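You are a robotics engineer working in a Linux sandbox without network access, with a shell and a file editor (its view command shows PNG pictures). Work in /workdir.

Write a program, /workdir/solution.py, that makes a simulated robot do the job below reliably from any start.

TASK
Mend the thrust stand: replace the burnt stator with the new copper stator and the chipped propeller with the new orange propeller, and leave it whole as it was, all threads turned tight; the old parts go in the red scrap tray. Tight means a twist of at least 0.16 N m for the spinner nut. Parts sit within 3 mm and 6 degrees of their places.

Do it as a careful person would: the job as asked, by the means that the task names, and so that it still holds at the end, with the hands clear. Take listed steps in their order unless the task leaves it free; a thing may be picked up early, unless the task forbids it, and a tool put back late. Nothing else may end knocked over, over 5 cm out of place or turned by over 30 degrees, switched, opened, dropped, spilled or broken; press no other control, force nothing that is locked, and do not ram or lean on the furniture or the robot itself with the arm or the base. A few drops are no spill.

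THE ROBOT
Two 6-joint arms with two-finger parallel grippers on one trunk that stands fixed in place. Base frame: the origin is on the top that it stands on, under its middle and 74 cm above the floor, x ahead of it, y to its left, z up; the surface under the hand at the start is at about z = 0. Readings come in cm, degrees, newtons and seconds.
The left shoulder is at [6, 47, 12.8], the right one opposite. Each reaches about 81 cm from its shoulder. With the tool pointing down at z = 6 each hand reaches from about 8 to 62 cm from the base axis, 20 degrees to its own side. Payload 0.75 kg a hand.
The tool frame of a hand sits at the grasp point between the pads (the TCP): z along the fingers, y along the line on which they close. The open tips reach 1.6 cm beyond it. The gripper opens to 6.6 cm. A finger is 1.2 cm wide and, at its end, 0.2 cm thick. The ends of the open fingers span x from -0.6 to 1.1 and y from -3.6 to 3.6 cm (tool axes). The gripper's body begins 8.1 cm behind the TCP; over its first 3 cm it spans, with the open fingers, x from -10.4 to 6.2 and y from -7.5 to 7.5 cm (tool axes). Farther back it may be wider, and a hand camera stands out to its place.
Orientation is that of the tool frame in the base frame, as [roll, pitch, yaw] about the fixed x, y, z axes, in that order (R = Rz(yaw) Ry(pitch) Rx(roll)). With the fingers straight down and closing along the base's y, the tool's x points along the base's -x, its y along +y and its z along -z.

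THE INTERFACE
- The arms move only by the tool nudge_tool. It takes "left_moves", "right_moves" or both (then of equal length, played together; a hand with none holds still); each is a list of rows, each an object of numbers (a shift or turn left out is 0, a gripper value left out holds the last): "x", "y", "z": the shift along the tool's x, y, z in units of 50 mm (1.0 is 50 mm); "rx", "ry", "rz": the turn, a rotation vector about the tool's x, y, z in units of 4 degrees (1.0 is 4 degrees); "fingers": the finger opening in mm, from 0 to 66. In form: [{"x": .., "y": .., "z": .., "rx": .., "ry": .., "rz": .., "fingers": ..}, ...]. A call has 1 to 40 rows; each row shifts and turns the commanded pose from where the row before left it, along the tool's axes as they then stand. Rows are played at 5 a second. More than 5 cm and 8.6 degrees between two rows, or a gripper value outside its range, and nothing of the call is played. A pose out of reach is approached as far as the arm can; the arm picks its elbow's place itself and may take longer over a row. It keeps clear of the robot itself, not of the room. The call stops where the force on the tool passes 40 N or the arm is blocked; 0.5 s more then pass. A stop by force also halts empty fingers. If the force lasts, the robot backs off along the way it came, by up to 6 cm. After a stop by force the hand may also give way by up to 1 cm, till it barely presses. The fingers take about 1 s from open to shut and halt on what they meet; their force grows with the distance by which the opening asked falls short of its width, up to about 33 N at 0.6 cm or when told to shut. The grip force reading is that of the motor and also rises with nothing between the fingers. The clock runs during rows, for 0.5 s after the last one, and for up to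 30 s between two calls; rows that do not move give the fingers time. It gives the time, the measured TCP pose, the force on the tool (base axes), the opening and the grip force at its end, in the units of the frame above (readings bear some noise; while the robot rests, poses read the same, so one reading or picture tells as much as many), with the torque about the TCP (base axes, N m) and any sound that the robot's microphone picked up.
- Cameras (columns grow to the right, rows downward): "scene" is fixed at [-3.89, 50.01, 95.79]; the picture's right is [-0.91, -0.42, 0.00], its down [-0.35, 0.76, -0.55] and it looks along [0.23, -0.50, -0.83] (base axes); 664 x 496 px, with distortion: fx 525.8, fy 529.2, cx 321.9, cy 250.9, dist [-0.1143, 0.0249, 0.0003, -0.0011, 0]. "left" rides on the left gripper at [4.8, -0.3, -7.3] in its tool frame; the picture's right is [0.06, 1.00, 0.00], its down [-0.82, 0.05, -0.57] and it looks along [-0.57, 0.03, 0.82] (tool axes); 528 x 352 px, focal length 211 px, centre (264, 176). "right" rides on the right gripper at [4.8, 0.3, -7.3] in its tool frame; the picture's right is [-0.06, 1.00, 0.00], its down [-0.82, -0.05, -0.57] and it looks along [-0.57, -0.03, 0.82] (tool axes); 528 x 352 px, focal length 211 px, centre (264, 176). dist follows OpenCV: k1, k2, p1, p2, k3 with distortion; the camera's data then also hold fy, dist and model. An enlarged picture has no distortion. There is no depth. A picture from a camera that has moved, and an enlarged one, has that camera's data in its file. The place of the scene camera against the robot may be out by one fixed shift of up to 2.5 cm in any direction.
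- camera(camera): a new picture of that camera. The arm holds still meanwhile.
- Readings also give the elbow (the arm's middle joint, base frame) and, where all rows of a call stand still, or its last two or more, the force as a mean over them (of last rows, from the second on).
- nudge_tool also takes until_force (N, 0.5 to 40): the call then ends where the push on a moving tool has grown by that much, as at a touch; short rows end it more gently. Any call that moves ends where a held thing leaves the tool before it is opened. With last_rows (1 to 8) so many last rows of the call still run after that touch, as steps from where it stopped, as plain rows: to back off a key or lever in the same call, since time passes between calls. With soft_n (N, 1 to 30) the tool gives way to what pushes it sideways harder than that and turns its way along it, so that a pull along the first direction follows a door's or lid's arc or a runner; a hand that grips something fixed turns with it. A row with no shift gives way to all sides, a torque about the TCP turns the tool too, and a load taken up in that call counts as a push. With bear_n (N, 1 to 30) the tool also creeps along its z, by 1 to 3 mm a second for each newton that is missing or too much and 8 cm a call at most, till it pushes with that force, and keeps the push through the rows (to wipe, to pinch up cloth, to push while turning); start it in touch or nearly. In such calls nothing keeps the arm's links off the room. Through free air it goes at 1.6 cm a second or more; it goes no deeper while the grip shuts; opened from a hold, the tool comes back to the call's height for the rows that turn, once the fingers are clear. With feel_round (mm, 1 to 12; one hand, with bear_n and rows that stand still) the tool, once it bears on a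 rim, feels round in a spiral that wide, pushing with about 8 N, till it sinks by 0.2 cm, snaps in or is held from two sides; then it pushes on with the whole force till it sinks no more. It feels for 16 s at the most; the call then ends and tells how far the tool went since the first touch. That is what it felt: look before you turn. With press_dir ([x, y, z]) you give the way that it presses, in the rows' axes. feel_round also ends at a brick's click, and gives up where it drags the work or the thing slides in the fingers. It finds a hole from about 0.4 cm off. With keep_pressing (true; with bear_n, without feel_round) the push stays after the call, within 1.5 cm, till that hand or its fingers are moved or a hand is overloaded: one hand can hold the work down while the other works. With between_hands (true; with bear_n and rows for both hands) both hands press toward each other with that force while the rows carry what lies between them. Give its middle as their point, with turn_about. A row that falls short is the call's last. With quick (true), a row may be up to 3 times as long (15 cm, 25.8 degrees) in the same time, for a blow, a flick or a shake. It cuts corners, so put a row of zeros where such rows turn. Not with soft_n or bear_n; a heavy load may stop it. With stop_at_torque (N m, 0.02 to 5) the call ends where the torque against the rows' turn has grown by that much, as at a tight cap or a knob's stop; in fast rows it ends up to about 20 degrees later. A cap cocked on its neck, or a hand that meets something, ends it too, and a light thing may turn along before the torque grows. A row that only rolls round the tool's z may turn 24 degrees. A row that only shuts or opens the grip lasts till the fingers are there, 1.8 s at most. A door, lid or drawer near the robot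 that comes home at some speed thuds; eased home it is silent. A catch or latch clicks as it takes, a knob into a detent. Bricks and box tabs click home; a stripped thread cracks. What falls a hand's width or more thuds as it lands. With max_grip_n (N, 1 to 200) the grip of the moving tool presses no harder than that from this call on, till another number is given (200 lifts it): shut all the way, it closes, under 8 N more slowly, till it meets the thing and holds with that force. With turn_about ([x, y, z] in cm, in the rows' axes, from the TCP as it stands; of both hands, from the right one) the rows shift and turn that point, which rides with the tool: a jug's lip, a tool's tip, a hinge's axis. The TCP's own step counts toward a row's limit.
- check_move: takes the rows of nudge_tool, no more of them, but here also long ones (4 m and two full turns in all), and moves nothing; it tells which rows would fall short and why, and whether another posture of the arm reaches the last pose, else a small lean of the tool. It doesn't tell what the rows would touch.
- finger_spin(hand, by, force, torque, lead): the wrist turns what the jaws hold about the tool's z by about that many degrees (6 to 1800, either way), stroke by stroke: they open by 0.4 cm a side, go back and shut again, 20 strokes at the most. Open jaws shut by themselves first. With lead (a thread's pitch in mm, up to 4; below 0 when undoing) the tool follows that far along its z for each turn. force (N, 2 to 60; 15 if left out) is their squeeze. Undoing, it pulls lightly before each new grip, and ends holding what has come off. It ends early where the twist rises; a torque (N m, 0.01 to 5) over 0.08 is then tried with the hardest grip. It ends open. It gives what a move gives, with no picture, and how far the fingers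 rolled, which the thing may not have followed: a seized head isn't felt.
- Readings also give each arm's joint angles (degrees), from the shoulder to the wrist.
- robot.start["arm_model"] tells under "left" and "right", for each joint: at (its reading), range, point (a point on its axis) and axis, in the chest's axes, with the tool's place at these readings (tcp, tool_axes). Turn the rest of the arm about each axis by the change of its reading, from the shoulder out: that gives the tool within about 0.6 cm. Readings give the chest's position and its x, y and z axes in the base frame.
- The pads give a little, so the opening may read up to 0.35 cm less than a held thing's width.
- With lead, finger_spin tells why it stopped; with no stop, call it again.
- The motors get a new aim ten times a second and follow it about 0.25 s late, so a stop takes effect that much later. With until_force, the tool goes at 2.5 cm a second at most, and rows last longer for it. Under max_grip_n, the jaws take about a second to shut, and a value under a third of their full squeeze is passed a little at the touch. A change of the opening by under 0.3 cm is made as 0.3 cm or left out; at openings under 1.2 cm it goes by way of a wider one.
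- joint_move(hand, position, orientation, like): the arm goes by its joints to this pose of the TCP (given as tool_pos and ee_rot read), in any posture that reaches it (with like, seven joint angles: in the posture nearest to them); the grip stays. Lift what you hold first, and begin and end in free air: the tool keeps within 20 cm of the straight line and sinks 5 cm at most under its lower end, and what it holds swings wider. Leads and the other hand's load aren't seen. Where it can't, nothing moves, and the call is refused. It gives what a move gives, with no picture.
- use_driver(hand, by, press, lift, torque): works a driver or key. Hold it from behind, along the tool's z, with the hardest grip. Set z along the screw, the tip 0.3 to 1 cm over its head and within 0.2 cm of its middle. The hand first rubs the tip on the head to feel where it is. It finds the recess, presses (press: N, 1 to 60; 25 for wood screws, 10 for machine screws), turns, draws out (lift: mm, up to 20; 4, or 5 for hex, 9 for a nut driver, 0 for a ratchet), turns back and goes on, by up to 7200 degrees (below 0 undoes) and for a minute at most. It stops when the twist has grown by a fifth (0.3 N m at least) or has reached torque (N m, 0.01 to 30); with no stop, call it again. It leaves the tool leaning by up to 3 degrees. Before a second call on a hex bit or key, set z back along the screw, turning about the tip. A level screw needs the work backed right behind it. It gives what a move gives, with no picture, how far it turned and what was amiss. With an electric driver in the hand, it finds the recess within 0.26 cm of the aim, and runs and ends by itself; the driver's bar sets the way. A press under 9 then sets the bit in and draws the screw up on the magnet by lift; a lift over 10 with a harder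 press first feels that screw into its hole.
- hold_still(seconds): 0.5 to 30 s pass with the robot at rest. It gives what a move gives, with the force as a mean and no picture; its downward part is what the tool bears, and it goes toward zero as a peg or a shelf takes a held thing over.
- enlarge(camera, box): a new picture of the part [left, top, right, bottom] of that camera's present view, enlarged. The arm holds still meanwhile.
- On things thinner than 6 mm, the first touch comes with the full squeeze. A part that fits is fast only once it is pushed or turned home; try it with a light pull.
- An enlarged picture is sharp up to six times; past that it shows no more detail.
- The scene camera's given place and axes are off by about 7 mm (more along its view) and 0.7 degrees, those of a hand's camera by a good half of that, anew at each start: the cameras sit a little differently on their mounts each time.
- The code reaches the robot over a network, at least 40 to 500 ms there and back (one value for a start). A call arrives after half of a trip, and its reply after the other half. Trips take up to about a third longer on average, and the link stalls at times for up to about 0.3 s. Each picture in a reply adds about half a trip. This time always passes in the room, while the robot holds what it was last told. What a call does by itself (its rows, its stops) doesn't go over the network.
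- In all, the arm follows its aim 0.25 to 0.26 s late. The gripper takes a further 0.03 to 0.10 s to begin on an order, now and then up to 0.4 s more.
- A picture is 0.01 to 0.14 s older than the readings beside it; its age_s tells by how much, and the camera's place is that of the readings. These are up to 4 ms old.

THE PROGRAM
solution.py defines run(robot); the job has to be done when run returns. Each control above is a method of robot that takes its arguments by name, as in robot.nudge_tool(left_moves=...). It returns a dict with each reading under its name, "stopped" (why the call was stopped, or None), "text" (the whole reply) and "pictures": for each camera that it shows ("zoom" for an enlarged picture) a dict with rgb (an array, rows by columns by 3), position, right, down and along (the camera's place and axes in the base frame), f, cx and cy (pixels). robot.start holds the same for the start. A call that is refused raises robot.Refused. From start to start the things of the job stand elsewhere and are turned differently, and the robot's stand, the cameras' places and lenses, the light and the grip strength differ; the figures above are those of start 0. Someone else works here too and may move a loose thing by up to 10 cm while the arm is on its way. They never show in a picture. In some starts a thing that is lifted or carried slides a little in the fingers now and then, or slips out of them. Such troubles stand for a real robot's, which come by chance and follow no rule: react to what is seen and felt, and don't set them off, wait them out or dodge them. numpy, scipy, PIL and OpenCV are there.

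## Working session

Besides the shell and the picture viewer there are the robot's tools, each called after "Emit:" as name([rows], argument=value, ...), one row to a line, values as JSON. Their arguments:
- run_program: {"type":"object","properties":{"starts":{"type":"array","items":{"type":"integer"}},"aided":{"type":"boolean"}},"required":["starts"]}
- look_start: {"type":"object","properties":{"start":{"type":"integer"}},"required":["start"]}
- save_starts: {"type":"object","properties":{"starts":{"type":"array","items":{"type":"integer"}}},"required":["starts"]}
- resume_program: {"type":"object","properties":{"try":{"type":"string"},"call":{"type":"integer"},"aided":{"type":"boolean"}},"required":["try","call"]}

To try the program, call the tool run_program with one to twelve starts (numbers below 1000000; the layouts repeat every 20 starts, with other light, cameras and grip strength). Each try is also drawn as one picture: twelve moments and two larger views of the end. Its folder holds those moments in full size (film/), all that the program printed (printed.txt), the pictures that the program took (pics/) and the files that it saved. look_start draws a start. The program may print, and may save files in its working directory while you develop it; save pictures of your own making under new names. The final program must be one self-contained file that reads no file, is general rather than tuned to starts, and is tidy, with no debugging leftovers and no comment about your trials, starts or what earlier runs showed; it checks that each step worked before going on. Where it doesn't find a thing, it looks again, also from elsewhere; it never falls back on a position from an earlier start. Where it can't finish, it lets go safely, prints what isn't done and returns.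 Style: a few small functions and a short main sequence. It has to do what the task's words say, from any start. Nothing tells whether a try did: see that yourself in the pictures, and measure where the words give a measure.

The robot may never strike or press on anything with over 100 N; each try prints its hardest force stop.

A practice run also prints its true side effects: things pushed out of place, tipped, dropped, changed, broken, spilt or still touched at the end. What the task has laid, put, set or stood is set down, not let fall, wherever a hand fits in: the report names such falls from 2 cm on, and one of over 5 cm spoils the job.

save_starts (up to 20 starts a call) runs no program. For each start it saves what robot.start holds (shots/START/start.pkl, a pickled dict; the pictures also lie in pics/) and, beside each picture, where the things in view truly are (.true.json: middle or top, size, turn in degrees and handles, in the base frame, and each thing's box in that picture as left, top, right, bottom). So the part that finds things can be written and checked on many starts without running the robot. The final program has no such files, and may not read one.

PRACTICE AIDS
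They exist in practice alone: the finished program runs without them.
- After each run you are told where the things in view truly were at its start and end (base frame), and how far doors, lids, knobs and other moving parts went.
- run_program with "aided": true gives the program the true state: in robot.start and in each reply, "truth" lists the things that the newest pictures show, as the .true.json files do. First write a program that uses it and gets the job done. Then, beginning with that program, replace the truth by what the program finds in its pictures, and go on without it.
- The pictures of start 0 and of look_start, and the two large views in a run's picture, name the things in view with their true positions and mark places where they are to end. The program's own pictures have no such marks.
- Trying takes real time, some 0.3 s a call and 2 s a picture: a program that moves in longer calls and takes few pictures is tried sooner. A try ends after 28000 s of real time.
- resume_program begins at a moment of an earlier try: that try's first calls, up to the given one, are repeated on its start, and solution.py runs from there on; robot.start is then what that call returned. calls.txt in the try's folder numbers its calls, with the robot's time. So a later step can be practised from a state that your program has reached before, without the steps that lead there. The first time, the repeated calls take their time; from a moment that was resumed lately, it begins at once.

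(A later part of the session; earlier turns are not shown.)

```bash
cd /workdir; cat src/b_arm.py
```

```text
# ---------------------------------------------------------------- the arms

TIP = np.array([0.25, 0.0, 1.65])  # the middle between the fingertips, in the tool frame
PLAY = np.array([0.13, 0.9, 0.4, 0.1, 0.17, 0.1])  # how far each joint trails its command
LOW, HIGH = np.array([-170, -70, 27, -120, 15, -168]), np.array([170, 66, 168, 120, 122, 168])
UPPER_ARM, UPRIGHT = 30.6, -11.3  # its length, and the shoulder's angle at which it stands straight up
CRUISE, OVER = 18.5, 31  # heights of the fingertips on their way, and where that passes tall things
POLE = np.array([(4.5 - 0.33 * z, 0, z) for z in range(9, 60, 2)])  # the middle of the robot's trunk


def tool_at(tips, yaw, lean=0.0):
    """The tool's pose with the fingertips at a point; the camera looks along yaw and the fingers lean that way."""
    return frame(tips, (0, 0, yaw)) @ frame(turn=(0, 180 - lean, 0)) @ frame(-TIP)


def rows_for(step):
    """The rows for a step of the tool: one, or as many as the limits of a row demand."""
    n = int(max(norm(step[:3, 3]) / 4.8, norm(turn_of(step)) / 8.3)) + 1
    knots = [frame(step[:3, 3] * i / n, turn_of(step) * i / n) for i in range(n + 1)]
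    steps = [inv(a) @ b for a, b in zip(knots, knots[1:])]
    return [dict(zip(("x", "y", "z", "rx", "ry", "rz"), np.r_[s[:3, 3] / 5, turn_of(s) / 4].tolist())) for s in steps]


def stated_pose(picture):
    return pose_of(picture["position"], picture["right"], picture["down"], picture["along"])


class Arm:
    """An arm with its camera. Its poses are true ones, as far as calibrate has found the errors of the readings."""

    def __init__(self, robot, side):
        self.robot, self.side, self.sign = robot, side, 1 if side == "left" else -1
        model, chest, used = robot.start["arm_model"][side], np.array(robot.start["chest position"]), [0, 1, 3, 4, 5, 6]
        self.zero, self.points = np.array(model["at"])[used], np.array(model["point"])[used] + chest
        self.axes, self.shoulder = unit(np.array(model["axis"])[used]), self.points[1]
        self.home = pose_of(model["tcp"] + chest, *model["tool_axes"])
        self.bias, self.bias_equations = np.zeros(3), [np.c_[0.3 * np.eye(3), np.zeros(3)]]
        self.read(robot.start)
        self.aim, self.way = self.q, np.zeros(6)
        self.mount = self.lens = inv(self.forward(self.q)[0]) @ stated_pose(robot.start["pictures"][side])
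        self.error, self.plate_views = np.zeros(15), []
        self.fingers_seen = 0.0  # the share of the fingers' outline that bears out the lens's pose on the hand
        self.edge = 0.0  # how far the table is known to reach on this arm's side; a wall may stand there
        self.tall = np.empty((0, 2))  # points of the table on which tall things stand
        self.part = self.held = None  # the part in the fingers and its pose in the tool frame

    # kinematics

    def forward(self, q):
        """The tool's pose as it is read at these joint angles, and its Jacobian."""
        T, axes, points = np.eye(4), [], []
        for axis, point, angle in zip(self.axes, self.points, q - self.zero):
            axes.append(T[:3, :3] @ axis)
            points.append(carry(T, point))
            joint = frame(turn=axis * angle)
            joint[:3, 3] = point - joint[:3, :3] @ point
            T = T @ joint
        T = T @ self.home
        return T, np.vstack([np.radians(np.cross(axes, T[:3, 3] - points)).T, np.transpose(axes)])

    def inverse(self, T, q):
        for _ in range(25):
            now, J = self.forward(q)
            miss = np.r_[T[:3, 3] - now[:3, 3], turn_of(T @ inv(now))]
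            if abs(miss).max() < 1e-3:
                return (q + 180) % 360 - 180
            step = np.linalg.solve(J.T @ J + 1e-5 * np.eye(6), J.T @ miss)
            q = q + step / max(1, abs(step[:5]).max() / 20)
        return None

    def swing(self, T):
        """Maps the fixed shift between the readings of the tool and of its camera to its effect at a pose."""
        return np.eye(3) - T[:3, :3] @ self.home[:3, :3].T

    def read(self, reply):
        roll, pitch, yaw = reply[self.side + "_ee_rot"]
        T = frame(reply[self.side + "_tool_pos"], (0, 0, yaw)) @ frame(turn=(0, pitch, 0)) @ frame(turn=(roll, 0, 0))
        joints = np.delete(reply[self.side + "_joint angles"], 2)
        q = self.inverse(frame(self.swing(T) @ self.bias) @ T, joints)
        self.q, self.gap, self.reply = joints if q is None else q, reply[self.side + "_finger_gap"], reply

    def camera_at(self, q, error=None):
        """The camera's true pose; the error holds offsets of the joints, of the arm's foot and of the camera's mount."""
        e = self.error if error is None else error
        return frame(e[6:9]) @ self.forward(q + e[:6])[0] @ self.lens @ frame(e[9:12], e[12:])

    def pose(self, q=None):
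        return self.camera_at(self.q if q is None else q) @ inv(self.lens)

    def load(self):
        """The pose of the part in the fingers."""
        return self.pose() @ self.held

    def joints_for(self, T, near=None):
        e = self.error
        if near is None:
            out = heading(T[:3, 3] - self.shoulder)
            near = np.array([-self.sign * out, 15, 80, 0, 85, self.sign * (heading(-T[:3, 0]) - out)])
        q = self.inverse(frame(-e[6:9]) @ T @ self.lens @ inv(self.lens @ frame(e[9:12], e[12:])), near)
        return None if q is None else q - e[:6]

    def reach(self, T, swinging=False):
        """The joint angles for a pose, or None if it is out of reach; if swinging, the elbow needs room all round."""
        q = self.joints_for(T) if norm(carry(T, (0, 0, -20)) - self.shoulder) < 63 else None
        if q is None or (q < LOW).any() or (q > HIGH).any():
            return None
        behind = UPPER_ARM * np.sin(np.radians(UPRIGHT - q[1]))
        room = max(3.5, self.edge - abs(self.shoulder[1]) - 7)
        return q if behind * (1 if swinging else max(0, np.sin(np.radians(q[0])))) < room else None

    def gate(self, T, within=np.inf, height=CRUISE):
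        """A pose lifted to the height for travelling, and drawn in, pushed out or set more upright as the reach demands."""
        tips, tilt = carry(T, TIP), np.degrees(np.cross(T[:3, 2], (0, 0, -1)))
        back, lifted = (self.shoulder - tips) * [1, 1, 0], np.maximum(tips, [-np.inf, -np.inf, height])
        wanted = max(0, norm(back) - within)
        ways = sorted(product(range(-24, int(norm(back)) - 8), (0, 0.3, 0.6, 1)), key=lambda way: abs(way[0] - wanted) + 40 * way[1])
        gates = (frame(lifted + d * unit(back), share * tilt) @ frame(-tips) @ T for d, share in ways)
        return next((gate for gate in gates if self.reach(gate, swinging=True) is not None), frame(lifted - tips) @ T)

    def path_to(self, T, step):
        """Joint angles along the way to a pose, which curves round the shoulder."""
        start, end = self.pose(), self.joints_for(T)
        if end is None:
            raise Stuck("the %s hand cannot reach its goal" % self.side)
        n = int(max(norm(T[:3, 3] - start[:3, 3]) / step, abs(end - self.q).max() / 5, norm(turn_of(T @ inv(start))) / 5)) + 1
        a, b = (complex(*(P[:3, 3] - self.shoulder)[:2]) for P in (start, T))
        path = []
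        for s in np.arange(1, n + 1) / n:
            q, out = self.q + s * (end - self.q), a * (b / a) ** s
            between = self.pose(q)
            between[:3, 3] = *(self.shoulder[:2] + [out.real, out.imag]), start[2, 3] + s * (T[2, 3] - start[2, 3])
            exact = self.joints_for(between, q)
            path.append(q if exact is None else np.clip(exact, LOW - 4, HIGH + 3))
        return path

    # motion

    def nudge(self, rows, **options):
        """Plays rows and tells whether they ran to their end."""
        for first in range(0, len(rows), 40):
            self.read(self.robot.nudge_tool(**{self.side + "_moves": rows[first:first + 40]}, **options))
            halted = self.reply["stopped"] or "out of reach" in self.reply["text"]
            if halted:
                self.aim, self.way = self.q, np.zeros(6)
                break
        if self.part and self.gap < self.part.width - 0.6:
            part, self.part = self.part, None
            raise Lost("the %s has slipped from the fingers" % part.name)
        return not halted

    def follow(self, path, free=True):
        """Leads each joint along a path by its play. Through free air, what it falls short is made up next time."""
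        rows, last = [], self.q
        for q in path:
            moved = abs(q - last) > 0.02 + PLAY / 4
            self.way, last = np.where(moved, np.sign(q - last), self.way), np.where(moved, q, last)
            aim = q + PLAY * self.way
            rows += rows_for(inv(self.forward(self.aim)[0]) @ self.forward(aim)[0])
            self.aim = aim
        done = self.nudge(rows)
        if done and free:
            self.aim = self.aim - np.clip(path[-1] - self.q, -1, 1)
        return done

    def move(self, T, step=2.0, free=True):
        return self.follow(self.path_to(T, step), free)

    def dip(self, dz, free=True):
        """Moves the tool a little up or down by the shoulder alone, while friction holds the other joints in line."""
        turn, n = np.eye(6)[1] * dz / self.forward(self.q)[1][2, 1], int(abs(dz) / 0.15) + 1
        self.way = np.zeros(6)
        return self.follow([self.q + turn * (i + 1) / n for i in range(n)], free)

    def settle(self, T, within=0.15, sideways=0.08):
        """Comes down on a pose, then trims the height by the shoulder and what is left sideways by the wrist."""
        if (self.pose() - T)[2, 3] > 0.8:
            self.move(raised(T, 0.5), 0.5)
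        going = self.move(T, 0.1)
        for _ in range(9):
            miss = carry(T, TIP) - carry(self.pose(), TIP)
            if not going or (abs(miss[2]) < within and norm(miss[:2]) < sideways and angle_between(self.pose(), T) < 2):
                break
            if norm(miss[:2]) > max(0.4, sideways) or angle_between(self.pose(), T) > 2:
                going = self.move(T, 0.2)
            elif abs(miss[2]) > within:
                going = self.dip(miss[2])
            else:
                turn = 0.8 * np.linalg.solve(self.forward(self.q)[1][:2, 3:5], miss[:2])
                going = self.follow([self.q + s * np.r_[0, 0, 0, turn, 0] for s in (0.5, 1)])
        if norm(carry(T, TIP) - carry(self.pose(), TIP)) > 1.2:
            raise Stuck("the %s hand does not get down to its goal" % self.side)

    def brushes(self, poses):
        """Whether the fingers or their load would come close to a tall thing at any of these poses or between them."""
        points = np.vstack([TIP, (0, -4, -6), (0, 4, -6), *(self.part.spine(self.held) if self.part else [])])
        swept = np.array([carry(T, points) for T in poses])
        swept = np.linspace(swept[:-1], swept[1:], 8).reshape(-1, 3)
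        return cdist(swept[swept[:, 2] < OVER - 2, :2], self.tall).min(initial=np.inf) < 4

    def go_to(self, T):
        if norm((self.pose() - T)[:3, 3]) > 0.7 or angle_between(self.pose(), T) > 3:
            if not (self.move(T) or norm((self.pose() - T)[:3, 3]) < 2.5 or self.move(T)):
                raise Stuck("the %s hand is stopped on its way" % self.side)

    def travel(self, T):
        """Goes up, across and down to a pose; near the trunk it draws in, and near tall things it keeps high."""
        if apart(self.pose(), T) > 1.5 or angle_between(self.pose(), T) > 10:
            start, end = self.gate(self.pose()), self.gate(T)
            far = apart(start, end) > 8 or angle_between(start, end) > 30
            by_trunk = norm(np.linspace(start[:2, 3], end[:2, 3], 21) - POLE[5, :2], axis=1).min() < 18
            self.go_to(start)
            for stop in [self.gate(start, 29), self.gate(end, 29), end] if far and by_trunk else [end]:
                if far and self.brushes([self.pose(q) for q in self.path_to(stop, 2.0)]):
                    self.go_to(self.gate(self.pose(), height=OVER))
                    self.go_to(self.gate(stop, height=OVER))
                self.go_to(stop)
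        self.go_to(T)

    def park(self):
        T = self.gate(tool_at((32, 38 * self.sign, 24), 0))
        if apart(self.pose(), T) > 3:
            self.travel(T)

    def roll(self, to, pace=20, **options):
        """Turns the last joint alone, by pace degrees a row, to an angle counted clockwise from its middle."""
        angle = to + self.sign * self.aim[5]
        n = int(abs(angle) / pace) + 1
        self.aim = np.r_[self.aim[:5], -self.sign * to]
        return self.nudge([{"rz": float(angle / n / 4)}] * n, **options)

    def fingers(self, gap):
        self.part = None
        rows = [{"fingers": float(np.clip(10 * gap, 0, 66))}, {}]
        if not self.nudge(rows):
            self.nudge(rows)

    def shut_on(self, part):
        """Shuts the fingers and checks that they have met something as wide as the part."""
        self.fingers(0)
        if not -0.5 < self.gap - part.width < 0.05:
            self.fingers(part.width + 1.6)
            raise Lost("the fingers have missed the %s" % part.name)
        self.part = part

    # sight

    def look(self, points=None, margin=0.0):
        """A view of all that the camera sees, or enlarged so as to show these points with a margin round them."""
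        if points is None:
            picture = self.robot.camera(camera=self.side)["pictures"][self.side]
        else:
            whole = View(self.robot.start["pictures"][self.side], self.q, self.camera_at(self.q))
            size = np.array(whole.rgb.shape[1::-1])
            uv = np.clip(whole.project(points), 0, size)
            pad = margin * whole.f / max(3, carry(inv(whole.pose), points)[:, 2].mean())
            half = size * np.clip(((np.ptp(uv, axis=0) / 2 + pad) / size).max(), 1 / 12, 1 / 2)
            middle = np.clip((uv.min(0) + uv.max(0)) / 2, half, size - half)
            box = np.r_[middle - half, middle + half].round().astype(int).tolist()
            picture = self.robot.enlarge(camera=self.side, box=box)["pictures"]["zoom"]
        T = stated_pose(picture) @ inv(self.mount)
        self.bias_equations.append(np.c_[self.swing(T), T[:3, 3] - self.reply[self.side + "_tool_pos"]])
        equations = np.vstack(self.bias_equations)
        self.bias = np.linalg.lstsq(equations[:, :3], equations[:, 3], rcond=None)[0]
        q = self.inverse(T, self.q)
        self.q = self.q if q is None else q
        return View(picture, self.q, self.camera_at(self.q))

    def look_at(self, part, pose, margin):
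        return self.look(carry(pose, part.outline(carry(inv(pose), self.camera_at(self.q)[:3, 3]))[0]), margin)

    def find_fingers(self):
        """Learns from the fingers' outline how the camera truly sits on the hand, if they stand out better than before."""
        self.fingers(4.4)
        outline, lens = finger_outline(self.gap), self.mount
        against_light = lambda inner, outer: (inner.max(-1) < 100) & (outer.max(-1) > inner.max(-1) + 35)
        for margin in (5, 1):
            view = self.look(carry(self.camera_at(self.q) @ inv(lens), outline[0]), margin)
            lens, edges = view.fit_camera(lens, lambda eye: outline, against_light, np.repeat([0.5, 0.15], 3))
        share = 0 if edges is None else len(edges[0]) / len(outline[0])
        if share > self.fingers_seen and norm((lens - self.mount)[:3, 3]) < 4 and angle_between(lens, self.mount) < 2.5:
            self.lens, self.fingers_seen = lens, share
        self.fingers(6.6)

    def calibrate(self, view, seen, stand, loose):
        """Fits the errors of the readings to one more view of the stand's plate, which it shows near the pose seen.

        Returns the stand's pose, which is fitted along with them if loose."""
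        guess, beige = inv(seen) @ view.pose, np.percentile(ratio(view.rgb[grey(view.rgb)], 0, 2), 80)
        against_table = lambda inner, outer: (ratio(inner, 0, 2) < beige - 0.45) & (abs(ratio(outer, 0, 2) - beige) < 0.16)
        pose, edges = view.fit_camera(guess, plate_outline, against_table, np.repeat([1.0, 3.0], 3))
        if edges is None or angle_between(pose, guess) > 12:
            return stand
        self.plate_views.append((view, edges))
        spread = np.r_[1 if loose else 2, 1, 1, 3, 3, 3, [0.5 if loose else 2] * 2, 1, [0.15] * 3, [0.3] * 3, [10 if loose else 1e-3] * 3]
        moved = lambda x: stand @ frame((*x[15:17], 0), (0, 0, x[17]))
        misfit = lambda x: np.concatenate([v.misfit(e, inv(moved(x)) @ self.camera_at(v.q, x[:15])) for v, e in self.plate_views] + [x / spread])
        x = least_squares(misfit, np.r_[self.error, 0, 0, 0], loss="soft_l1", x_scale=spread, max_nfev=25).x
        self.error = x[:15]
        return moved(x)
```

```bash
cd /workdir; cat src/c_bench.py
```

```text
# ---------------------------------------------------------------- the bench

CELL = 0.5
GRID = np.dstack(np.meshgrid(np.arange(-30, 72, CELL), np.arange(-72, 72, CELL), indexing="ij"))
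SCAN_LINES = (25, 18, 31)  # how far to its own side each hand passes over the table
LEANS = (0, 10, -10, 20, -20, 30, -30, 40)
VIEWPOINTS = [(0, 0, 28), (60, 20, 24), (120, 0, 22), (0, 30, 24), (-60, 20, 24), (-120, 0, 22), (0, -12, 22), (0, 0, 20)]


def open_table(view):
    return patches(view.table, max(4000, view.table.sum() / 5))


def mosaic(views, z, mask=open_table):
    """The cells of the map, taken to lie at height z, that fall in a mask of any view."""
    cells = np.dstack([GRID, np.full(GRID.shape[:2], z)])
    return np.any([view.shows(mask(view), cells) for view in views], axis=0)


def morph(mask, operation, cells):
    return cv2.morphologyEx(mask.astype(np.uint8), operation, np.ones((cells, cells))) > 0


def depth_in(mask):
    return CELL * cv2.distanceTransform(mask.astype(np.uint8), cv2.DIST_L2, 5)


def hull_of(mask):
    return cv2.fillConvexPoly(np.zeros(mask.shape, np.uint8), cv2.convexHull(cv2.findNonZero(mask.astype(np.uint8))), 1)


def covered(pose, half, cells=GRID):
    """The cells of the map under a rectangle."""
    return (abs((cells - pose[:2, 3]) @ pose[:2, :2]) < half[:2]).all(-1)


def matches(views, colour, z, half, taken=False, within=True):
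    """Yields (score, pose) for discs or rectangles that hold much of a colour and have bare ground round them, best first."""
    coloured = mosaic(views, z, lambda view: colour(view.rgb) & ~morph(view.table, cv2.MORPH_DILATE, 3))
    ground = mosaic(views, z, lambda view: view.table | morph((red(view.rgb) | blue(view.rgb)) & ~colour(view.rgb), cv2.MORPH_OPEN, 5))
    votes = np.where(ground | taken, -1.0, coloured)
    disc, cells, scores = half[0] == half[1], GRID[:81, :81] - GRID[40, 40], []
    yaws = [0] if disc else range(-90, 90, 2)
    for yaw in yaws:
        core, wide = (norm(cells, axis=-1) < h[0] if disc else covered(turned(yaw), h, cells) for h in (half + 0.1, half + 2.2))
        scores.append(cv2.filter2D(votes, -1, core / core.sum() - 0.5 * (wide ^ core) / (wide ^ core).sum()))
    best, turn = np.max(scores, axis=0) * within, np.argmax(scores, axis=0)
    while best.max() > 0.4:
        cell = np.unravel_index(best.argmax(), best.shape)
        pose = frame((*GRID[cell], 0), (0, 0, yaws[turn[cell]]))
        yield best[cell], pose
        best[covered(pose, half + 2)] = 0


def best_match(groups, colour, half):
    """The pose of the plate or the tray in the group of views that shows it best, or None."""
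    found = [next(matches(views, colour, half[2], half), (0, None)) for views in groups]
    score, pose = max(found, key=lambda match: match[0])
    return pose if score > 0.6 else None


def clearance(T, gap, balls):
    """How far the hand at a pose stays from obstacles, which are given as balls (x, y, z, radius)."""
    x, y, z = carry(inv(T), balls[:, :3]).T
    up, wide = TIP[2] - z, np.clip(TIP[2] - z, 0, 9)
    fingers = [x - 0.8 - 0.25 * wide, -0.2 - 0.37 * wide - x, abs(y) - gap / 2 - 0.2 - 0.44 * wide, -up]
    body = [x - 7, -10.4 - x, abs(y) - 7.5, 7.5 - up]
    return (norm(np.maximum([fingers, body], 0), axis=1).min(0) - balls[:, 3]).min()


class Bench:
    """What is known of the table and of the things on it, and the arm that is at work."""

    def __init__(self, robot):
        self.arms = [Arm(robot, "left"), Arm(robot, "right")]
        self.arm = self.stand = self.tray = None
        self.blocked = self.tall = None  # the cells of the map under things, and those under or behind tall ones
        self.places = {}
        self.tried = Counter()  # how often each grasp has been chosen in the present step
        self.seen = {}  # the stand's pose as each arm has last seen it from close by

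    def use(self, arm):
        for other in self.arms:
            if other is not arm:
                other.park()
        self.arm = arm
        return arm

    def nearest(self, pose):
        return min(self.arms, key=lambda arm: norm(arm.shoulder - pose[:3, 3]))

    def seat(self, part):
        return self.stand @ frame((0, 0, part.seat), (0, 0, 90 if part.blade else 0))

    def on_shaft(self, pose):
        return apart(pose, self.stand) < 1.0 and pose[2, 3] > 6 and upright(pose)

    def as_seen(self, pose):
        """A pose on the stand, shifted by what the arm at work has seen of the shaft."""
        return self.seen[self.arm] @ inv(self.stand) @ pose

    # the first look round

    def scan(self, arm, side):
        """Views of an arm's half of the table, from high up."""
        views = []
        for x, lean in ((41, 0), (30, 0), (19, 0), (8, 0), (-3, 0), (-3, -20)):
            arm.travel(arm.gate(tool_at((x, side * arm.sign, 30), 0, lean)))
            if arm.fingers_seen < 0.93 and not arm.plate_views:
                arm.find_fingers()
            views.append(arm.look())
        arm.park()
        return views

    def calibrate(self, arm, loose):
        """Looks at the stand's plate from all round, to learn the arm's errors; begins anew if too few views fit."""
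        stand, corners = self.stand, PLATE * list(product((-1, 1), repeat=3))
        for aside, enough in ((0, 6), (25, 6), (-25, 5)):
            self.stand, arm.error, arm.plate_views = stand, np.zeros(15), []
            for turn, lean, distance in VIEWPOINTS:
                yaw = heading(stand[:3, 3] - arm.shoulder) + aside + turn
                with suppress(Stuck):
                    arm.travel(arm.gate(tool_at(self.stand[:3, 3], yaw, lean) @ frame((0, 0, -distance))))
                view = arm.look(carry(self.stand, corners), 1.5 if arm.plate_views else 6)
                seen = None if arm.plate_views else best_match([[view]], blue, PLATE)
                self.stand = arm.calibrate(view, self.stand if seen is None else seen, self.stand, loose)
            if len(arm.plate_views) >= enough:
                return
        raise Failed("the %s hand does not see the stand well enough" % arm.side)

    def explore(self):
        """Finds the stand, the tray and the new parts, and maps what else is in the way."""
        for side in SCAN_LINES:
            scans = {arm: self.scan(arm, side) for arm in self.arms}
            self.stand, self.tray = best_match(scans.values(), blue, PLATE), best_match(scans.values(), red, TRAY)
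            if self.stand is not None and self.tray is not None:
                break
        else:
            raise Failed("the stand or the tray is not to be seen")
        first, views = self.nearest(self.stand), sum(scans.values(), [])
        for arm in sorted(self.arms, key=lambda arm: arm is not first):
            self.calibrate(self.use(arm), arm is first)
            self.seen[arm] = self.stand
            for view in scans[arm]:
                view.pose = arm.camera_at(view.q)
        self.find_tray(views)
        self.draw_map(views)
        self.places = {part: self.seat(part) for part in (NUT, WASHER, OLD_PROP, HUB, BELL, OLD_STATOR)}
        for part in (NEW_PROP, NEW_STATOR):
            self.find(part, views)
            self.blocked &= ~covered(self.places[part], part.half + 1.5)

    def find_tray(self, views):
        tray = best_match([views], red, TRAY)
        self.tray = self.tray if tray is None else tray

    def low(self):
        return covered(self.stand, PLATE + 2) | covered(self.tray, TRAY + 2)

    def draw_map(self, views):
        """Notes where the table is not free. All that is wide counts as tall, but for the plate and the tray."""
        self.blocked = morph(~mosaic(views, 0), cv2.MORPH_OPEN, 3)
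        self.tall = depth_in((depth_in(self.blocked) < 5) | self.low()) < 6.5
        for arm in self.arms:
            arm.edge = np.percentile(arm.sign * GRID[~self.blocked][:, 1], 99.5)
            arm.tall = GRID[::2, ::2][(self.tall & (norm(GRID - arm.shoulder[:2], axis=-1) > 22))[::2, ::2]]

    # looking for a part

    def taken(self, but):
        """The cells of the map under all parts but one."""
        return np.any([covered(pose, part.half + 0.5) for part, pose in self.places.items() if part is not but], axis=0)

    def sightings(self, part, views, near=None):
        """Poses at which the views show something like a part that is no other thing, likeliest first."""
        taken = self.taken(part) | (covered(self.tray, TRAY + 0.5) & (part.colour is red))
        within = (depth_in(self.tall) < 3) & (depth_in(hull_of(~self.blocked)) > 4)
        found = islice(matches(views, part.colour, part.height / 2, part.half, taken, within), 12)
        far = lambda pose: near is not None and apart(pose, near) > 12
        return [pose for _, pose in sorted(found, key=lambda match: 0.3 * far(match[1]) - match[0])]

    def inspect(self, part, pose, span, depth=0.7, tilt=0.0, least=0.35):
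        """Where a close look finds a part near a pose, or None."""
        view = self.arm.look_at(part, pose, span + 0.5)
        pose = view.recognise(part, pose, span, depth, tilt if upright(pose) else 4.0, least)
        if pose is not None and upright(pose) and part.marks and not (part.blade and self.arm.part):
            view = self.arm.look(part.spine(pose), 2) if part.blade else view
            pose = pose @ turned(view.twist(part, pose))
        return pose

    def across(self, part, pose):
        """The turn of the camera that lays a part's blades across the picture."""
        return (heading(pose[:3, 0]) - heading(pose[:3, 3] - self.arm.shoulder)) % 180 - 90 if part.blade else 0

    def overlook(self, point, turn, height=CRUISE):
        """Takes the camera over a point as far as it can, facing outward but for a turn; near the arm's foot, it leans back."""
        arm = self.arm
        tips = point[0], arm.sign * min(arm.sign * point[1], arm.edge - 12), height
        gates = [arm.gate(tool_at(tips, heading(point - arm.shoulder) + turn, lean)) for lean in (0, -10, -20, -30)]
        gate = min(gates, key=lambda gate: max(2, carry(inv(gate), point)[0]))
        high = arm.gate(gate, height=OVER)
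        arm.fingers(6.6)
        with suppress(Stuck):
            arm.travel(high if arm.brushes([high, gate]) else gate)

    def confirm(self, part, guess):
        """Looks from above whether a part is near a guess or has just left it, and if so notes its place."""
        arm = self.use(self.nearest(guess))
        for _ in range(2):
            self.overlook(guess[:3, 3], self.across(part, guess))
            pose = self.inspect(part, guess, 1.6)
            if pose is not None:
                self.places[part] = pose
                return True
            last, guess = guess, next(iter(self.sightings(part, [arm.look()], guess)), guess)
            if not 1 < apart(last, guess) < 12:
                break
        return False

    def confirm_on_shaft(self, part):
        """Looks whether a part sits on the shaft, at its seat or on a ledge, and if so notes its place."""
        for z in (part.seat, *part.ledges):
            place = raised(self.seat(part), z - part.seat)
            pose = self.inspect(part, self.as_seen(place), 0.5, 0.5, least=0.25)
            if pose is not None and (abs(pose - self.as_seen(place))[:3, 3] < [0.3, 0.3, 0.6]).all():
                self.places[part] = place @ turned(heading(pose[:3, 0]) - heading(place[:3, 0]))
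                return True
        return False

    def confirm_hanging(self):
        """Looks whether the bell hangs askew on the shaft's tip, by the outline of its cap, and if so notes its place."""
        middle = raised(self.as_seen(self.stand), SHAFT_TOP - 2)
        view = self.arm.look([middle[:3, 3]], 5)
        pixels, cap = np.argwhere(patches(green(view.rgb), 1000))[:, ::-1], rim_outline(BELL_CAP, np.ones(3))[0]
        if len(pixels) == 0:
            return False
        posed = lambda x: middle @ frame(x[:3], (0, 0, x[3])) @ frame(turn=(0, x[4], 0)) @ frame((0, 0, -BELL.height / 2))
        misfit = lambda x: np.r_[20 * view.hull_misfit(pixels, carry(posed(x), cap)), 5 * x[:3]]
        bounds = [-2, -2, -1.5, -90, 20], [2, 2, 1.5, 450, 80]
        fits = [least_squares(misfit, [0, 0, 0, yaw, 50], bounds=bounds, loss="soft_l1") for yaw in range(0, 360, 60)]
        best = min(fits, key=lambda fit: fit.cost)
        if best.cost < 50:
            self.places[BELL] = posed(best.x)
        return best.cost < 50

    def find(self, part, views):
        """Finds a part in these views, or else in new ones of the whole table."""
        for side in (*SCAN_LINES, None):
            if any(self.confirm(part, guess) for guess in self.sightings(part, views, self.places.get(part))[:5]):
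                return
            if side:
                views = sum((self.scan(self.use(arm), side) for arm in self.arms), [])
                self.blocked &= ~mosaic(views, 0)
        raise Failed("the %s is not to be found" % part.name)

    def search_shaft(self, part):
        """Looks from three sides whether a part is on the shaft, and if so notes its place."""
        self.use(self.nearest(self.stand))
        for turn in (0, 40, -40):
            self.overlook(self.seat(part)[:3, 3], self.across(part, self.seat(part)) + turn)
            if self.confirm_on_shaft(part) or (part is BELL and self.confirm_hanging()):
                return True
        return False

    def find_again(self, part):
        """Finds a part that has left its place, looking first where the hand is."""
        tips, views = carry(self.arm.pose(), TIP), []
        last = frame(tips * [1, 1, 0])
        at_shaft = apart(last, self.stand) < 6
        self.arm.fingers(part.width + 1.6)
        self.arm.move(raised(self.arm.pose(), max(0, (SHAFT_TOP + 2 if at_shaft else 5) - tips[2])), 1.0)
        if at_shaft and self.search_shaft(part):
            return
        self.places[part] = last
        for back, turn in ((14, 0), (0, 45), (0, -45)):
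            self.overlook(last[:3, 3] + back * unit((self.arm.shoulder - tips) * [1, 1, 0]), turn, OVER - 2)
            views.append(self.arm.look())
        self.find(part, views)

    def sight_shaft(self, top=None):
        """Notes where the arm at work sees the shaft, along with the part on top of the stack; tells whether it does."""
        rims = SHAFT_RIMS + [(r, z + self.places[top][2, 3], arc) for r, z, arc in top.rims] if top else SHAFT_RIMS
        view = self.arm.look(carry(self.stand, rim_outline(rims, np.ones(3))[0]), 1.0)
        stand, score = view.locate(lambda eye: rim_outline(rims, eye), self.stand, 0.6, 0)
        sure = score > (0.25 if top else 0.45)
        if sure:
            self.seen[self.arm] = stand
        return sure

    # choosing places and grasps

    def free_spot(self, part, room=7):
        """A place on the table for a part: roomy, near the stand and well within reach."""
        taken = self.blocked | covered(self.stand, PLATE + [0, 1.5, 0]) | covered(self.tray, TRAY) | self.taken(part)
        cost = np.maximum(0, room + part.blade - depth_in(~taken)) ** 2 + 0.1 * norm(GRID - self.stand[:2, 3], axis=-1)
        cost += np.maximum(0, room + 10 - norm(GRID[:, :, None] - POLE[:12, :2], axis=-1).min(-1))
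        cost += 0.5 * np.maximum(0, room + 5 - depth_in(~self.tall))
        carrier = self.arm if self.arm.part else self.nearest(self.places[part])
        for arm, farthest in ((self.nearest(self.stand), 49), (carrier, 54)):
            distance = norm(GRID - arm.shoulder[:2], axis=-1)
            cost += abs(distance - np.clip(distance, 25, farthest))
        return frame((*GRID[np.unravel_index(cost.argmin(), cost.shape)], 0))

    def tray_spot(self, part):
        side = 1 if self.tray[:3, 0] @ (self.stand - self.tray)[:3, 3] > 0 else -1
        return self.tray @ frame(((3 if part.blade else -2.5) * side, 0, TRAY_FLOOR), (0, 0, 90))

    def still_free(self, spot):
        """Looks from above whether something has been moved onto a spot, or the tray away from under it."""
        view = self.arm.look()
        if spot[2, 3] > 0:
            gone = mosaic([view], TRAY[2]) & covered(self.tray, TRAY - 1.5)
            if gone.any():
                self.find_tray([view])
            return not gone.any()
        clear_of_fingers = np.arange(len(view.rgb))[:, None] < len(view.rgb) / 4
        taken = mosaic([view], 0, lambda view: ~view.table & clear_of_fingers) & covered(spot, np.array([4, 4]))
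        taken = morph(taken, cv2.MORPH_OPEN, 3)
        self.blocked |= taken
        return not taken.any()

    def obstacles(self, but):
        """All that a hand must keep clear of but one part, as balls (x, y, z, radius)."""
        heights = np.where(self.low(), 3, np.minimum(1 + np.where(self.tall, 8, 3) * depth_in(self.blocked), 30))
        balls = [np.dstack([GRID, heights, 0 * heights])[::2, ::2][self.blocked[::2, ::2]], np.c_[POLE, np.full(len(POLE), 2.3)]]
        for part, pose in self.places.items():
            spine = part.spine(pose) - [0, 0, part.width / 4]
            if part is not but and self.on_shaft(pose) and self.on_shaft(self.places[but]):
                spine = spine[norm(spine[:, :2] - pose[:2, 3], axis=1) > 1.5] - [0, 0, 1]
            if part is not but:
                balls.append(np.c_[spine, np.full(len(spine), part.width / 2 + 0.2)])
        return np.vstack(balls)

    def strain(self, arm, part, pose, grasp, balls):
        """How awkward it is to have the hand on a part at a pose: joints near their ends, things or the arm's foot close by."""
        T, out = pose @ grasp, unit((pose[:3, 3] - arm.shoulder) * [1, 1, 0])
        above = frame(out * (part is not NUT) + [0, 0, SHAFT_TOP + 0.8 - pose[2, 3]] if self.on_shaft(pose) else (0, 0, part.height + 2))
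        joints = [arm.reach(T), arm.reach(above @ T)]
        if any(q is None for q in joints):
            return np.inf
        cramped = max(0, 15 - np.minimum(joints - LOW, HIGH - joints).min())
        tight = max(0, 2.5 - clearance(T, part.width + 1.6, balls))
        inward = max(0, 19.5 - 4 * max(0, -T[:3, 0] @ out) ** 4 - norm((carry(T, (0, 0, -7.5)) - arm.shoulder)[:2]))
        return 0.15 * cramped + tight ** 2 + inward ** 2 + 100 * T[2, 1] ** 2 + 0.01 * norm(pose[:3, 3] - arm.shoulder)

    def best_turn(self, arm, part, goal, grasp, balls):
        """The least strain at a goal, and the goal turned for that as far as the part's looks allow."""
        step = 360 // part.fold if part.blade or (part.fold and self.on_shaft(goal)) else 30
        goals = [goal @ turned(turn) for turn in range(0, 360, step)]
        strains = [self.strain(arm, part, pose, grasp, balls) + 0.2 * (pose is not goals[0]) for pose in goals]
        return min(strains), goals[np.argmin(strains)]

    def plan(self, part, goal, arms):
        """The best arm and grasp (in the part's frame) to take a part to a goal; None if there is none."""
        balls, least, best = self.obstacles(part), np.inf, None
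        yaws = (0, 180, 30, 210, -30, 150) if part.blade else range(0, 360, 30)
        for yaw, lean, arm in product(yaws, LEANS[:1] if part.domed else LEANS, arms):
            tips = (0, 0, part.grip + 0.54 * np.sin(np.radians(abs(lean))))
            grasp = tool_at(tips, yaw, lean) @ frame((0.15 * part.domed, 0, 0))
            cost = 0.08 * abs(lean) + 0.15 * max(0, lean - 20) + 0.5 * self.tried[lean, arm, yaw] ** 2
            cost += 0.6 * part.blade * (yaw % 180 != 0) + self.strain(arm, part, self.places[part], grasp, balls)
            if cost < least:
                cost += self.best_turn(arm, part, goal, grasp, balls)[0]
            if cost < least:
                least, best, chosen = cost, (arm, grasp), (lean, arm, yaw)
        self.tried.update([chosen] if best else [])
        return best
```

```bash
cd /workdir; cat src/d_job.py
```

```text
# ---------------------------------------------------------------- the job

STROKE = 150  # the wrist turns the nut between this angle and its opposite
TWIST = 0.2  # N m at which it stops tightening; the stop comes a little later, so the nut ends tighter
TRIES = [(0, 0, 0)] * 2 + [(0.13 * np.cos(a), 0.13 * np.sin(a), 0) for a in np.radians([0, 120, 240, 60, 180, 300])]


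class Job(Bench):
    """The handling of the parts."""

    tight_at = np.inf  # the height at which the nut was seen when it was tight

    # taking a part

    def approach(self, part, grasp):
        """Brings the open fingers round a part, looking on the way whether it is still there."""
        arm, pose = self.arm, self.places[part]
        arm.fingers(part.width + 1.6)
        if self.on_shaft(pose):
            arm.travel(raised(pose @ grasp, SHAFT_TOP + 0.3 - pose[2, 3]))
            self.sight_shaft(part)
            pose = self.as_seen(pose)
        else:
            for height, span in ((part.height + 1.5, 1.2), (0.6, 0.5)):
                arm.travel(raised(pose @ grasp, height))
                seen = self.inspect(part, pose, span)
                if seen is None and upright(pose):
                    raise Lost("the %s has been moved" % part.name)
                pose = pose if seen is None else seen
        arm.settle(pose @ grasp)
        arm.held = inv(arm.pose()) @ pose

    def check_hold(self):
        """Looks how the part sits in the fingers; tells whether it could be made out."""
        for span in (0.7, 1.4):
            pose = self.inspect(self.arm.part, self.arm.load(), span, 0.9, 1.5)
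            if pose is not None:
                self.arm.held = inv(self.arm.pose()) @ pose
                return True
        return False

    def lift(self):
        pose = self.arm.load()
        self.arm.move(raised(self.arm.pose(), SHAFT_TOP + 0.8 - pose[2, 3] if self.on_shaft(pose) else 2.0), 0.5, free=False)
        self.check_hold()

    def pick(self, part, spot):
        """Takes a part in a way that suits the spot where it is to go; tells whether there is such a way."""
        if part is NUT and self.on_shaft(self.places[NUT]):
            self.unscrew()
        else:
            plan = self.plan(part, spot(part), [self.nearest(self.stand)] if part is NUT and spot == self.seat else self.arms)
            if plan is None:
                return False
            self.use(plan[0])
            self.approach(part, plan[1])
            self.arm.shut_on(part)
        self.lift()
        return True

    # putting it down

    def turned_goal(self, goal):
        arm = self.arm
        return self.best_turn(arm, arm.part, goal, inv(arm.held), self.obstacles(arm.part))[1]

    def let_go(self, pose):
        arm, part = self.arm, self.arm.part
        arm.fingers(part.width + 1.6)
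        self.places[part] = pose
        arm.move(raised(arm.pose(), SHAFT_TOP + 0.3 - pose[2, 3] if self.on_shaft(pose) else part.height + 1.5), 1.0)

    def set_down(self, spot):
        """Sets the held part down on the table or in the tray, and checks that it lies there."""
        arm, part = self.arm, self.arm.part
        for _ in range(3):
            goal = self.turned_goal(spot(part))
            arm.travel(arm.gate(goal @ inv(arm.held) @ frame((-3, 0, 0))))
            if self.still_free(goal):
                break
        else:
            goal = self.turned_goal(spot(part))
        arm.travel(raised(goal, 4) @ inv(arm.held))
        self.check_hold()
        arm.settle(raised(goal, 0.05) @ inv(arm.held), 0.2, 0.5)
        self.let_go(goal)
        pose = self.inspect(part, goal, 1.2)
        if pose is None:
            raise Lost("the %s does not lie where it was put" % part.name)
        self.places[part] = frame(pose[:3, 3] - goal[:3, 3]) @ goal
        return True

    def overturned(self):
        """Looks whether the bell, where it has just been found on the table, shows its dark rim in place of its cap."""
        pose = self.places[BELL]
        return pose[2, 3] < 3 and self.arm.look_at(BELL, pose, 0.5).circles(green, pose, [2.4], BELL.height).mean() < 0.3

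    def turn_over(self):
        """Takes the bell to a free spot and turns it over there, in two quarter turns with a new grip between them."""
        roomy_spot = lambda part: self.free_spot(part, 16)
        if self.pick(BELL, roomy_spot):
            self.set_down(roomy_spot)
        arm, pose, balls = self.arm, self.places[BELL], self.obstacles(BELL)
        standing, lying, clear = BELL.height / 2, BELL.width / 2, 4.3  # heights of its middle
        hand = lambda yaw, lean, z: tool_at(carry(pose, (0, 0, z)), yaw, lean) @ frame((0, 0, 0.5))
        strain = lambda yaw: sum(self.strain(arm, BELL, pose, inv(pose) @ hand(yaw, lean, standing), balls) for lean in (50, 25, 0, -40))
        yaw = min(range(0, 360, 15), key=strain)
        print(pose[:2,3], yaw - heading(pose[:3,3]-arm.shoulder), strain(yaw), arm.side)
        if strain(yaw) > 20:
            raise Stuck("there is no room to turn the motor bell over")
        arm.travel(hand(yaw, 0, 6))
        for before, after, upright_at in ((standing, lying, 50), (lying, standing, -40)):
            arm.move(hand(yaw, 50, clear), 1.0)
            arm.settle(hand(yaw, 50, before), 0.2, 0.2)
            arm.held = inv(hand(yaw, upright_at, standing)) @ pose
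            arm.shut_on(BELL)
            for lean in (50, -40):
                arm.move(hand(yaw, lean, clear), 1.0)
            arm.settle(hand(yaw, -40, after + 0.05), 0.2, 0.5)
            arm.fingers(6.6)
        arm.move(hand(yaw, 0, 6), 1.0)

    # putting it on the shaft

    def over_shaft(self, goal):
        """Measures the held part against the shaft's tip and brings it right over that."""
        arm, high = self.arm, raised(goal, SHAFT_TOP + 0.8 - goal[2, 3])
        T = high @ inv(arm.held)
        inward = T[:3, 1] * np.sign(T[:3, 1] @ (arm.shoulder - T[:3, 3]))
        aside = inward * (arm.part.width / 2 + 0.9) - unit(T[:3, 0] * [1, 1, 0])
        for share in (1.0, 1.3, 1.6):
            with suppress(Stuck):
                arm.travel(frame(share * aside) @ high @ inv(arm.held))
            if self.check_hold() and self.sight_shaft():
                break
        arm.move(self.as_seen(high) @ inv(arm.held), 0.7)

    def enter(self, goal, z, offset):
        """Lowers the held part onto an end that it meets with its foot at z; tells whether it has gone over that."""
        arm, goal = self.arm, frame(offset) @ self.as_seen(goal)
        arm.settle(raised(goal, z + 0.35 - goal[2, 3]) @ inv(arm.held), 0.25, 0.06)
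        arm.dip(z - 1.2 - arm.load()[2, 3], free=False)
        return arm.load()[2, 3] < z - 0.6

    def run_down(self, goal):
        """Takes the held part over the shaft's tip and ledges and down to its seat; tells whether it has got there."""
        arm, part = self.arm, self.arm.part
        if not all(any(self.enter(goal, z, offset) for offset in TRIES) for z in (SHAFT_TOP - part.hollow, *part.ledges)):
            return False
        for height, step in ((0.4, 0.4), (-0.2, 0.1)):
            if not arm.move(raised(self.as_seen(goal), height) @ inv(arm.held), step, free=False):
                break
        return (arm.load() - self.as_seen(goal))[2, 3] < 0.9

    def slide_on(self, spot):
        """Slides the held part down the shaft to its seat; tells whether it sits there, and turned as it should."""
        part = self.arm.part
        for _ in range(3):
            goal = self.turned_goal(spot(part))
            self.over_shaft(goal)
            if self.run_down(goal):
                break
            self.lift()
        else:
            return not self.set_down(self.free_spot)
        self.let_go(goal)
        if not self.confirm_on_shaft(part):
            self.find_again(part)
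        place = self.places[part]
        return abs(place - goal)[2, 3] < 0.1 and (not part.blade or abs(place[:3, 0] @ goal[:3, 1]) < np.sin(np.radians(3)))

    # the nut

    def nut_grasp(self, pose, angle):
        """The tool's pose for the nut at a pose, with the wrist at an angle."""
        yaw = heading(pose[:3, 3] - self.arm.shoulder) - angle
        return tool_at(pose[:3, 3] + [0, 0, NUT.grip], yaw) @ frame((0.15, 0, 0))

    def grip_nut(self, guess, angle):
        """Takes a new grip on the nut on its thread, with the wrist at an angle; returns the nut's pose as seen."""
        arm = self.arm
        arm.fingers(NUT.width + 1.4)
        arm.roll(angle)
        pose = self.inspect(NUT, guess, 0.6, 0.6)
        pose = guess if pose is None else pose
        arm.settle(self.nut_grasp(pose, angle), 0.25, 0.1)
        arm.held = inv(arm.pose()) @ pose
        arm.shut_on(NUT)
        return pose

    def comes_off(self):
        """Tries the nut with a light pull."""
        start = self.arm.pose()
        self.arm.dip(1.2, free=False)
        if (self.arm.pose() - start)[2, 3] > 0.2:
            return True
        self.arm.move(start, 0.5, free=False)
        return False

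    def unscrew(self):
        """Turns the nut back, stroke by stroke, till it is free in the fingers."""
        arm, pose = self.use(self.nearest(self.stand)), self.places[NUT]
        arm.fingers(NUT.width + 1.4)
        arm.travel(raised(self.nut_grasp(pose, STROKE), NUT.height + 0.6))
        arm.move(raised(self.nut_grasp(pose, STROKE), 0.6), 1.0)
        for stroke in range(16):
            pose = self.grip_nut(pose, STROKE)
            self.tight_at = min(self.tight_at, pose[2, 3])
            arm.roll(-STROKE, 20 if stroke else 12)
            if max(pose[2, 3] - self.tight_at, stroke * PITCH * STROKE / 180) > 0.5 and self.comes_off():
                return
        raise Failed("the spinner nut does not come off")

    def start_thread(self, spot):
        """Sets the held nut on the shaft and turns it till its thread holds; tells whether it does."""
        arm, top = self.arm, raised(spot(NUT), THREAD_TOP - NUT.seat)
        for offset in TRIES[1:5]:
            goal = top @ turned(heading((self.nut_grasp(top, -STROKE) @ arm.held)[:3, 0]) - heading(top[:3, 0]))
            self.over_shaft(goal)
            self.enter(goal, SHAFT_TOP, offset)
            arm.roll(STROKE, 12, stop_at_torque=TWIST)
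            if not self.comes_off():
                self.places[NUT] = top
                return True
        return not self.set_down(self.free_spot)

    def screw_on(self, spot):
        """Runs the held nut down till the twist stops two strokes running; tells whether it is then at its old height."""
        if not self.start_thread(spot):
            return False
        arm, pose, stops = self.arm, self.as_seen(self.places[NUT]), 0
        for _ in range(20):
            pose = self.grip_nut(pose, -STROKE)
            left = pose[2, 3] - self.tight_at
            angle, pace = (30, 4) if stops else (195, 5) if left < 0.2 else (2 * STROKE, 20)
            arm.roll(angle - STROKE, pace, stop_at_torque=TWIST)
            stops = stops + 1 if "torque" in (arm.reply["stopped"] or "") else 0
            if stops == 2:
                arm.fingers(NUT.width + 1.4)
                arm.move(raised(arm.pose(), NUT.height + 0.6), 1.0)
                return left < 0.25
        raise Failed("the spinner nut does not get tight")

    # whole steps

    def bring(self, part, spot, put):
        """Takes a part to its spot and puts it there, anew for as long as something goes wrong or it does not sit well."""
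        self.tried.clear()
        lost = False
        for _ in range(10):
            try:
                self.unload()
                if lost:
                    self.find_again(part)
                    if part is BELL and self.overturned():
                        self.turn_over()
                        continue
                lost = False
                if self.pick(part, spot):
                    if put(spot):
                        return
                elif spot != self.free_spot:
                    self.put_aside(part)
            except (Lost, Stuck) as trouble:
                print("Trying again:", trouble)
                lost = lost or isinstance(trouble, Lost)
        raise Failed("the %s cannot be brought to its place" % part.name)

    def put_aside(self, part):
        self.bring(part, self.free_spot, self.set_down)

    def scrap(self, part):
        self.bring(part, self.tray_spot, self.set_down)

    def mount(self, part):
        self.bring(part, self.seat, self.screw_on if part is NUT else self.slide_on)

    def unload(self):
        """Lets go safely of whatever is held."""
        arm = self.arm
        if arm and arm.part and self.on_shaft(arm.load()) and arm.load()[2, 3] < SHAFT_TOP - arm.part.hollow:
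            self.let_go(arm.load())
        elif arm and arm.part:
            self.set_down(self.free_spot)

    def withdraw(self):
        self.unload()
        for arm in self.arms:
            arm.park()


STEPS = [("put_aside", NUT), ("put_aside", WASHER), ("scrap", OLD_PROP), ("put_aside", HUB), ("put_aside", BELL), ("scrap", OLD_STATOR),
         ("mount", NEW_STATOR), ("mount", BELL), ("mount", HUB), ("mount", NEW_PROP), ("mount", WASHER), ("mount", NUT)]


def run(robot):
    job, steps = Job(robot), list(STEPS)
    try:
        job.explore()
        while steps:
            getattr(job, steps[0][0])(steps[0][1])
            steps.pop(0)
        print("The thrust stand is mended.")
    except (Failed, robot.Refused) as trouble:
        print("Stopped:", trouble)
        print("Not done:", "; ".join("%s the %s" % (action.replace("_", " "), part.name) for action, part in steps))
    try:
        job.withdraw()
    except (Failed, robot.Refused) as trouble:
        print("The hands could not be taken away:", trouble)
```

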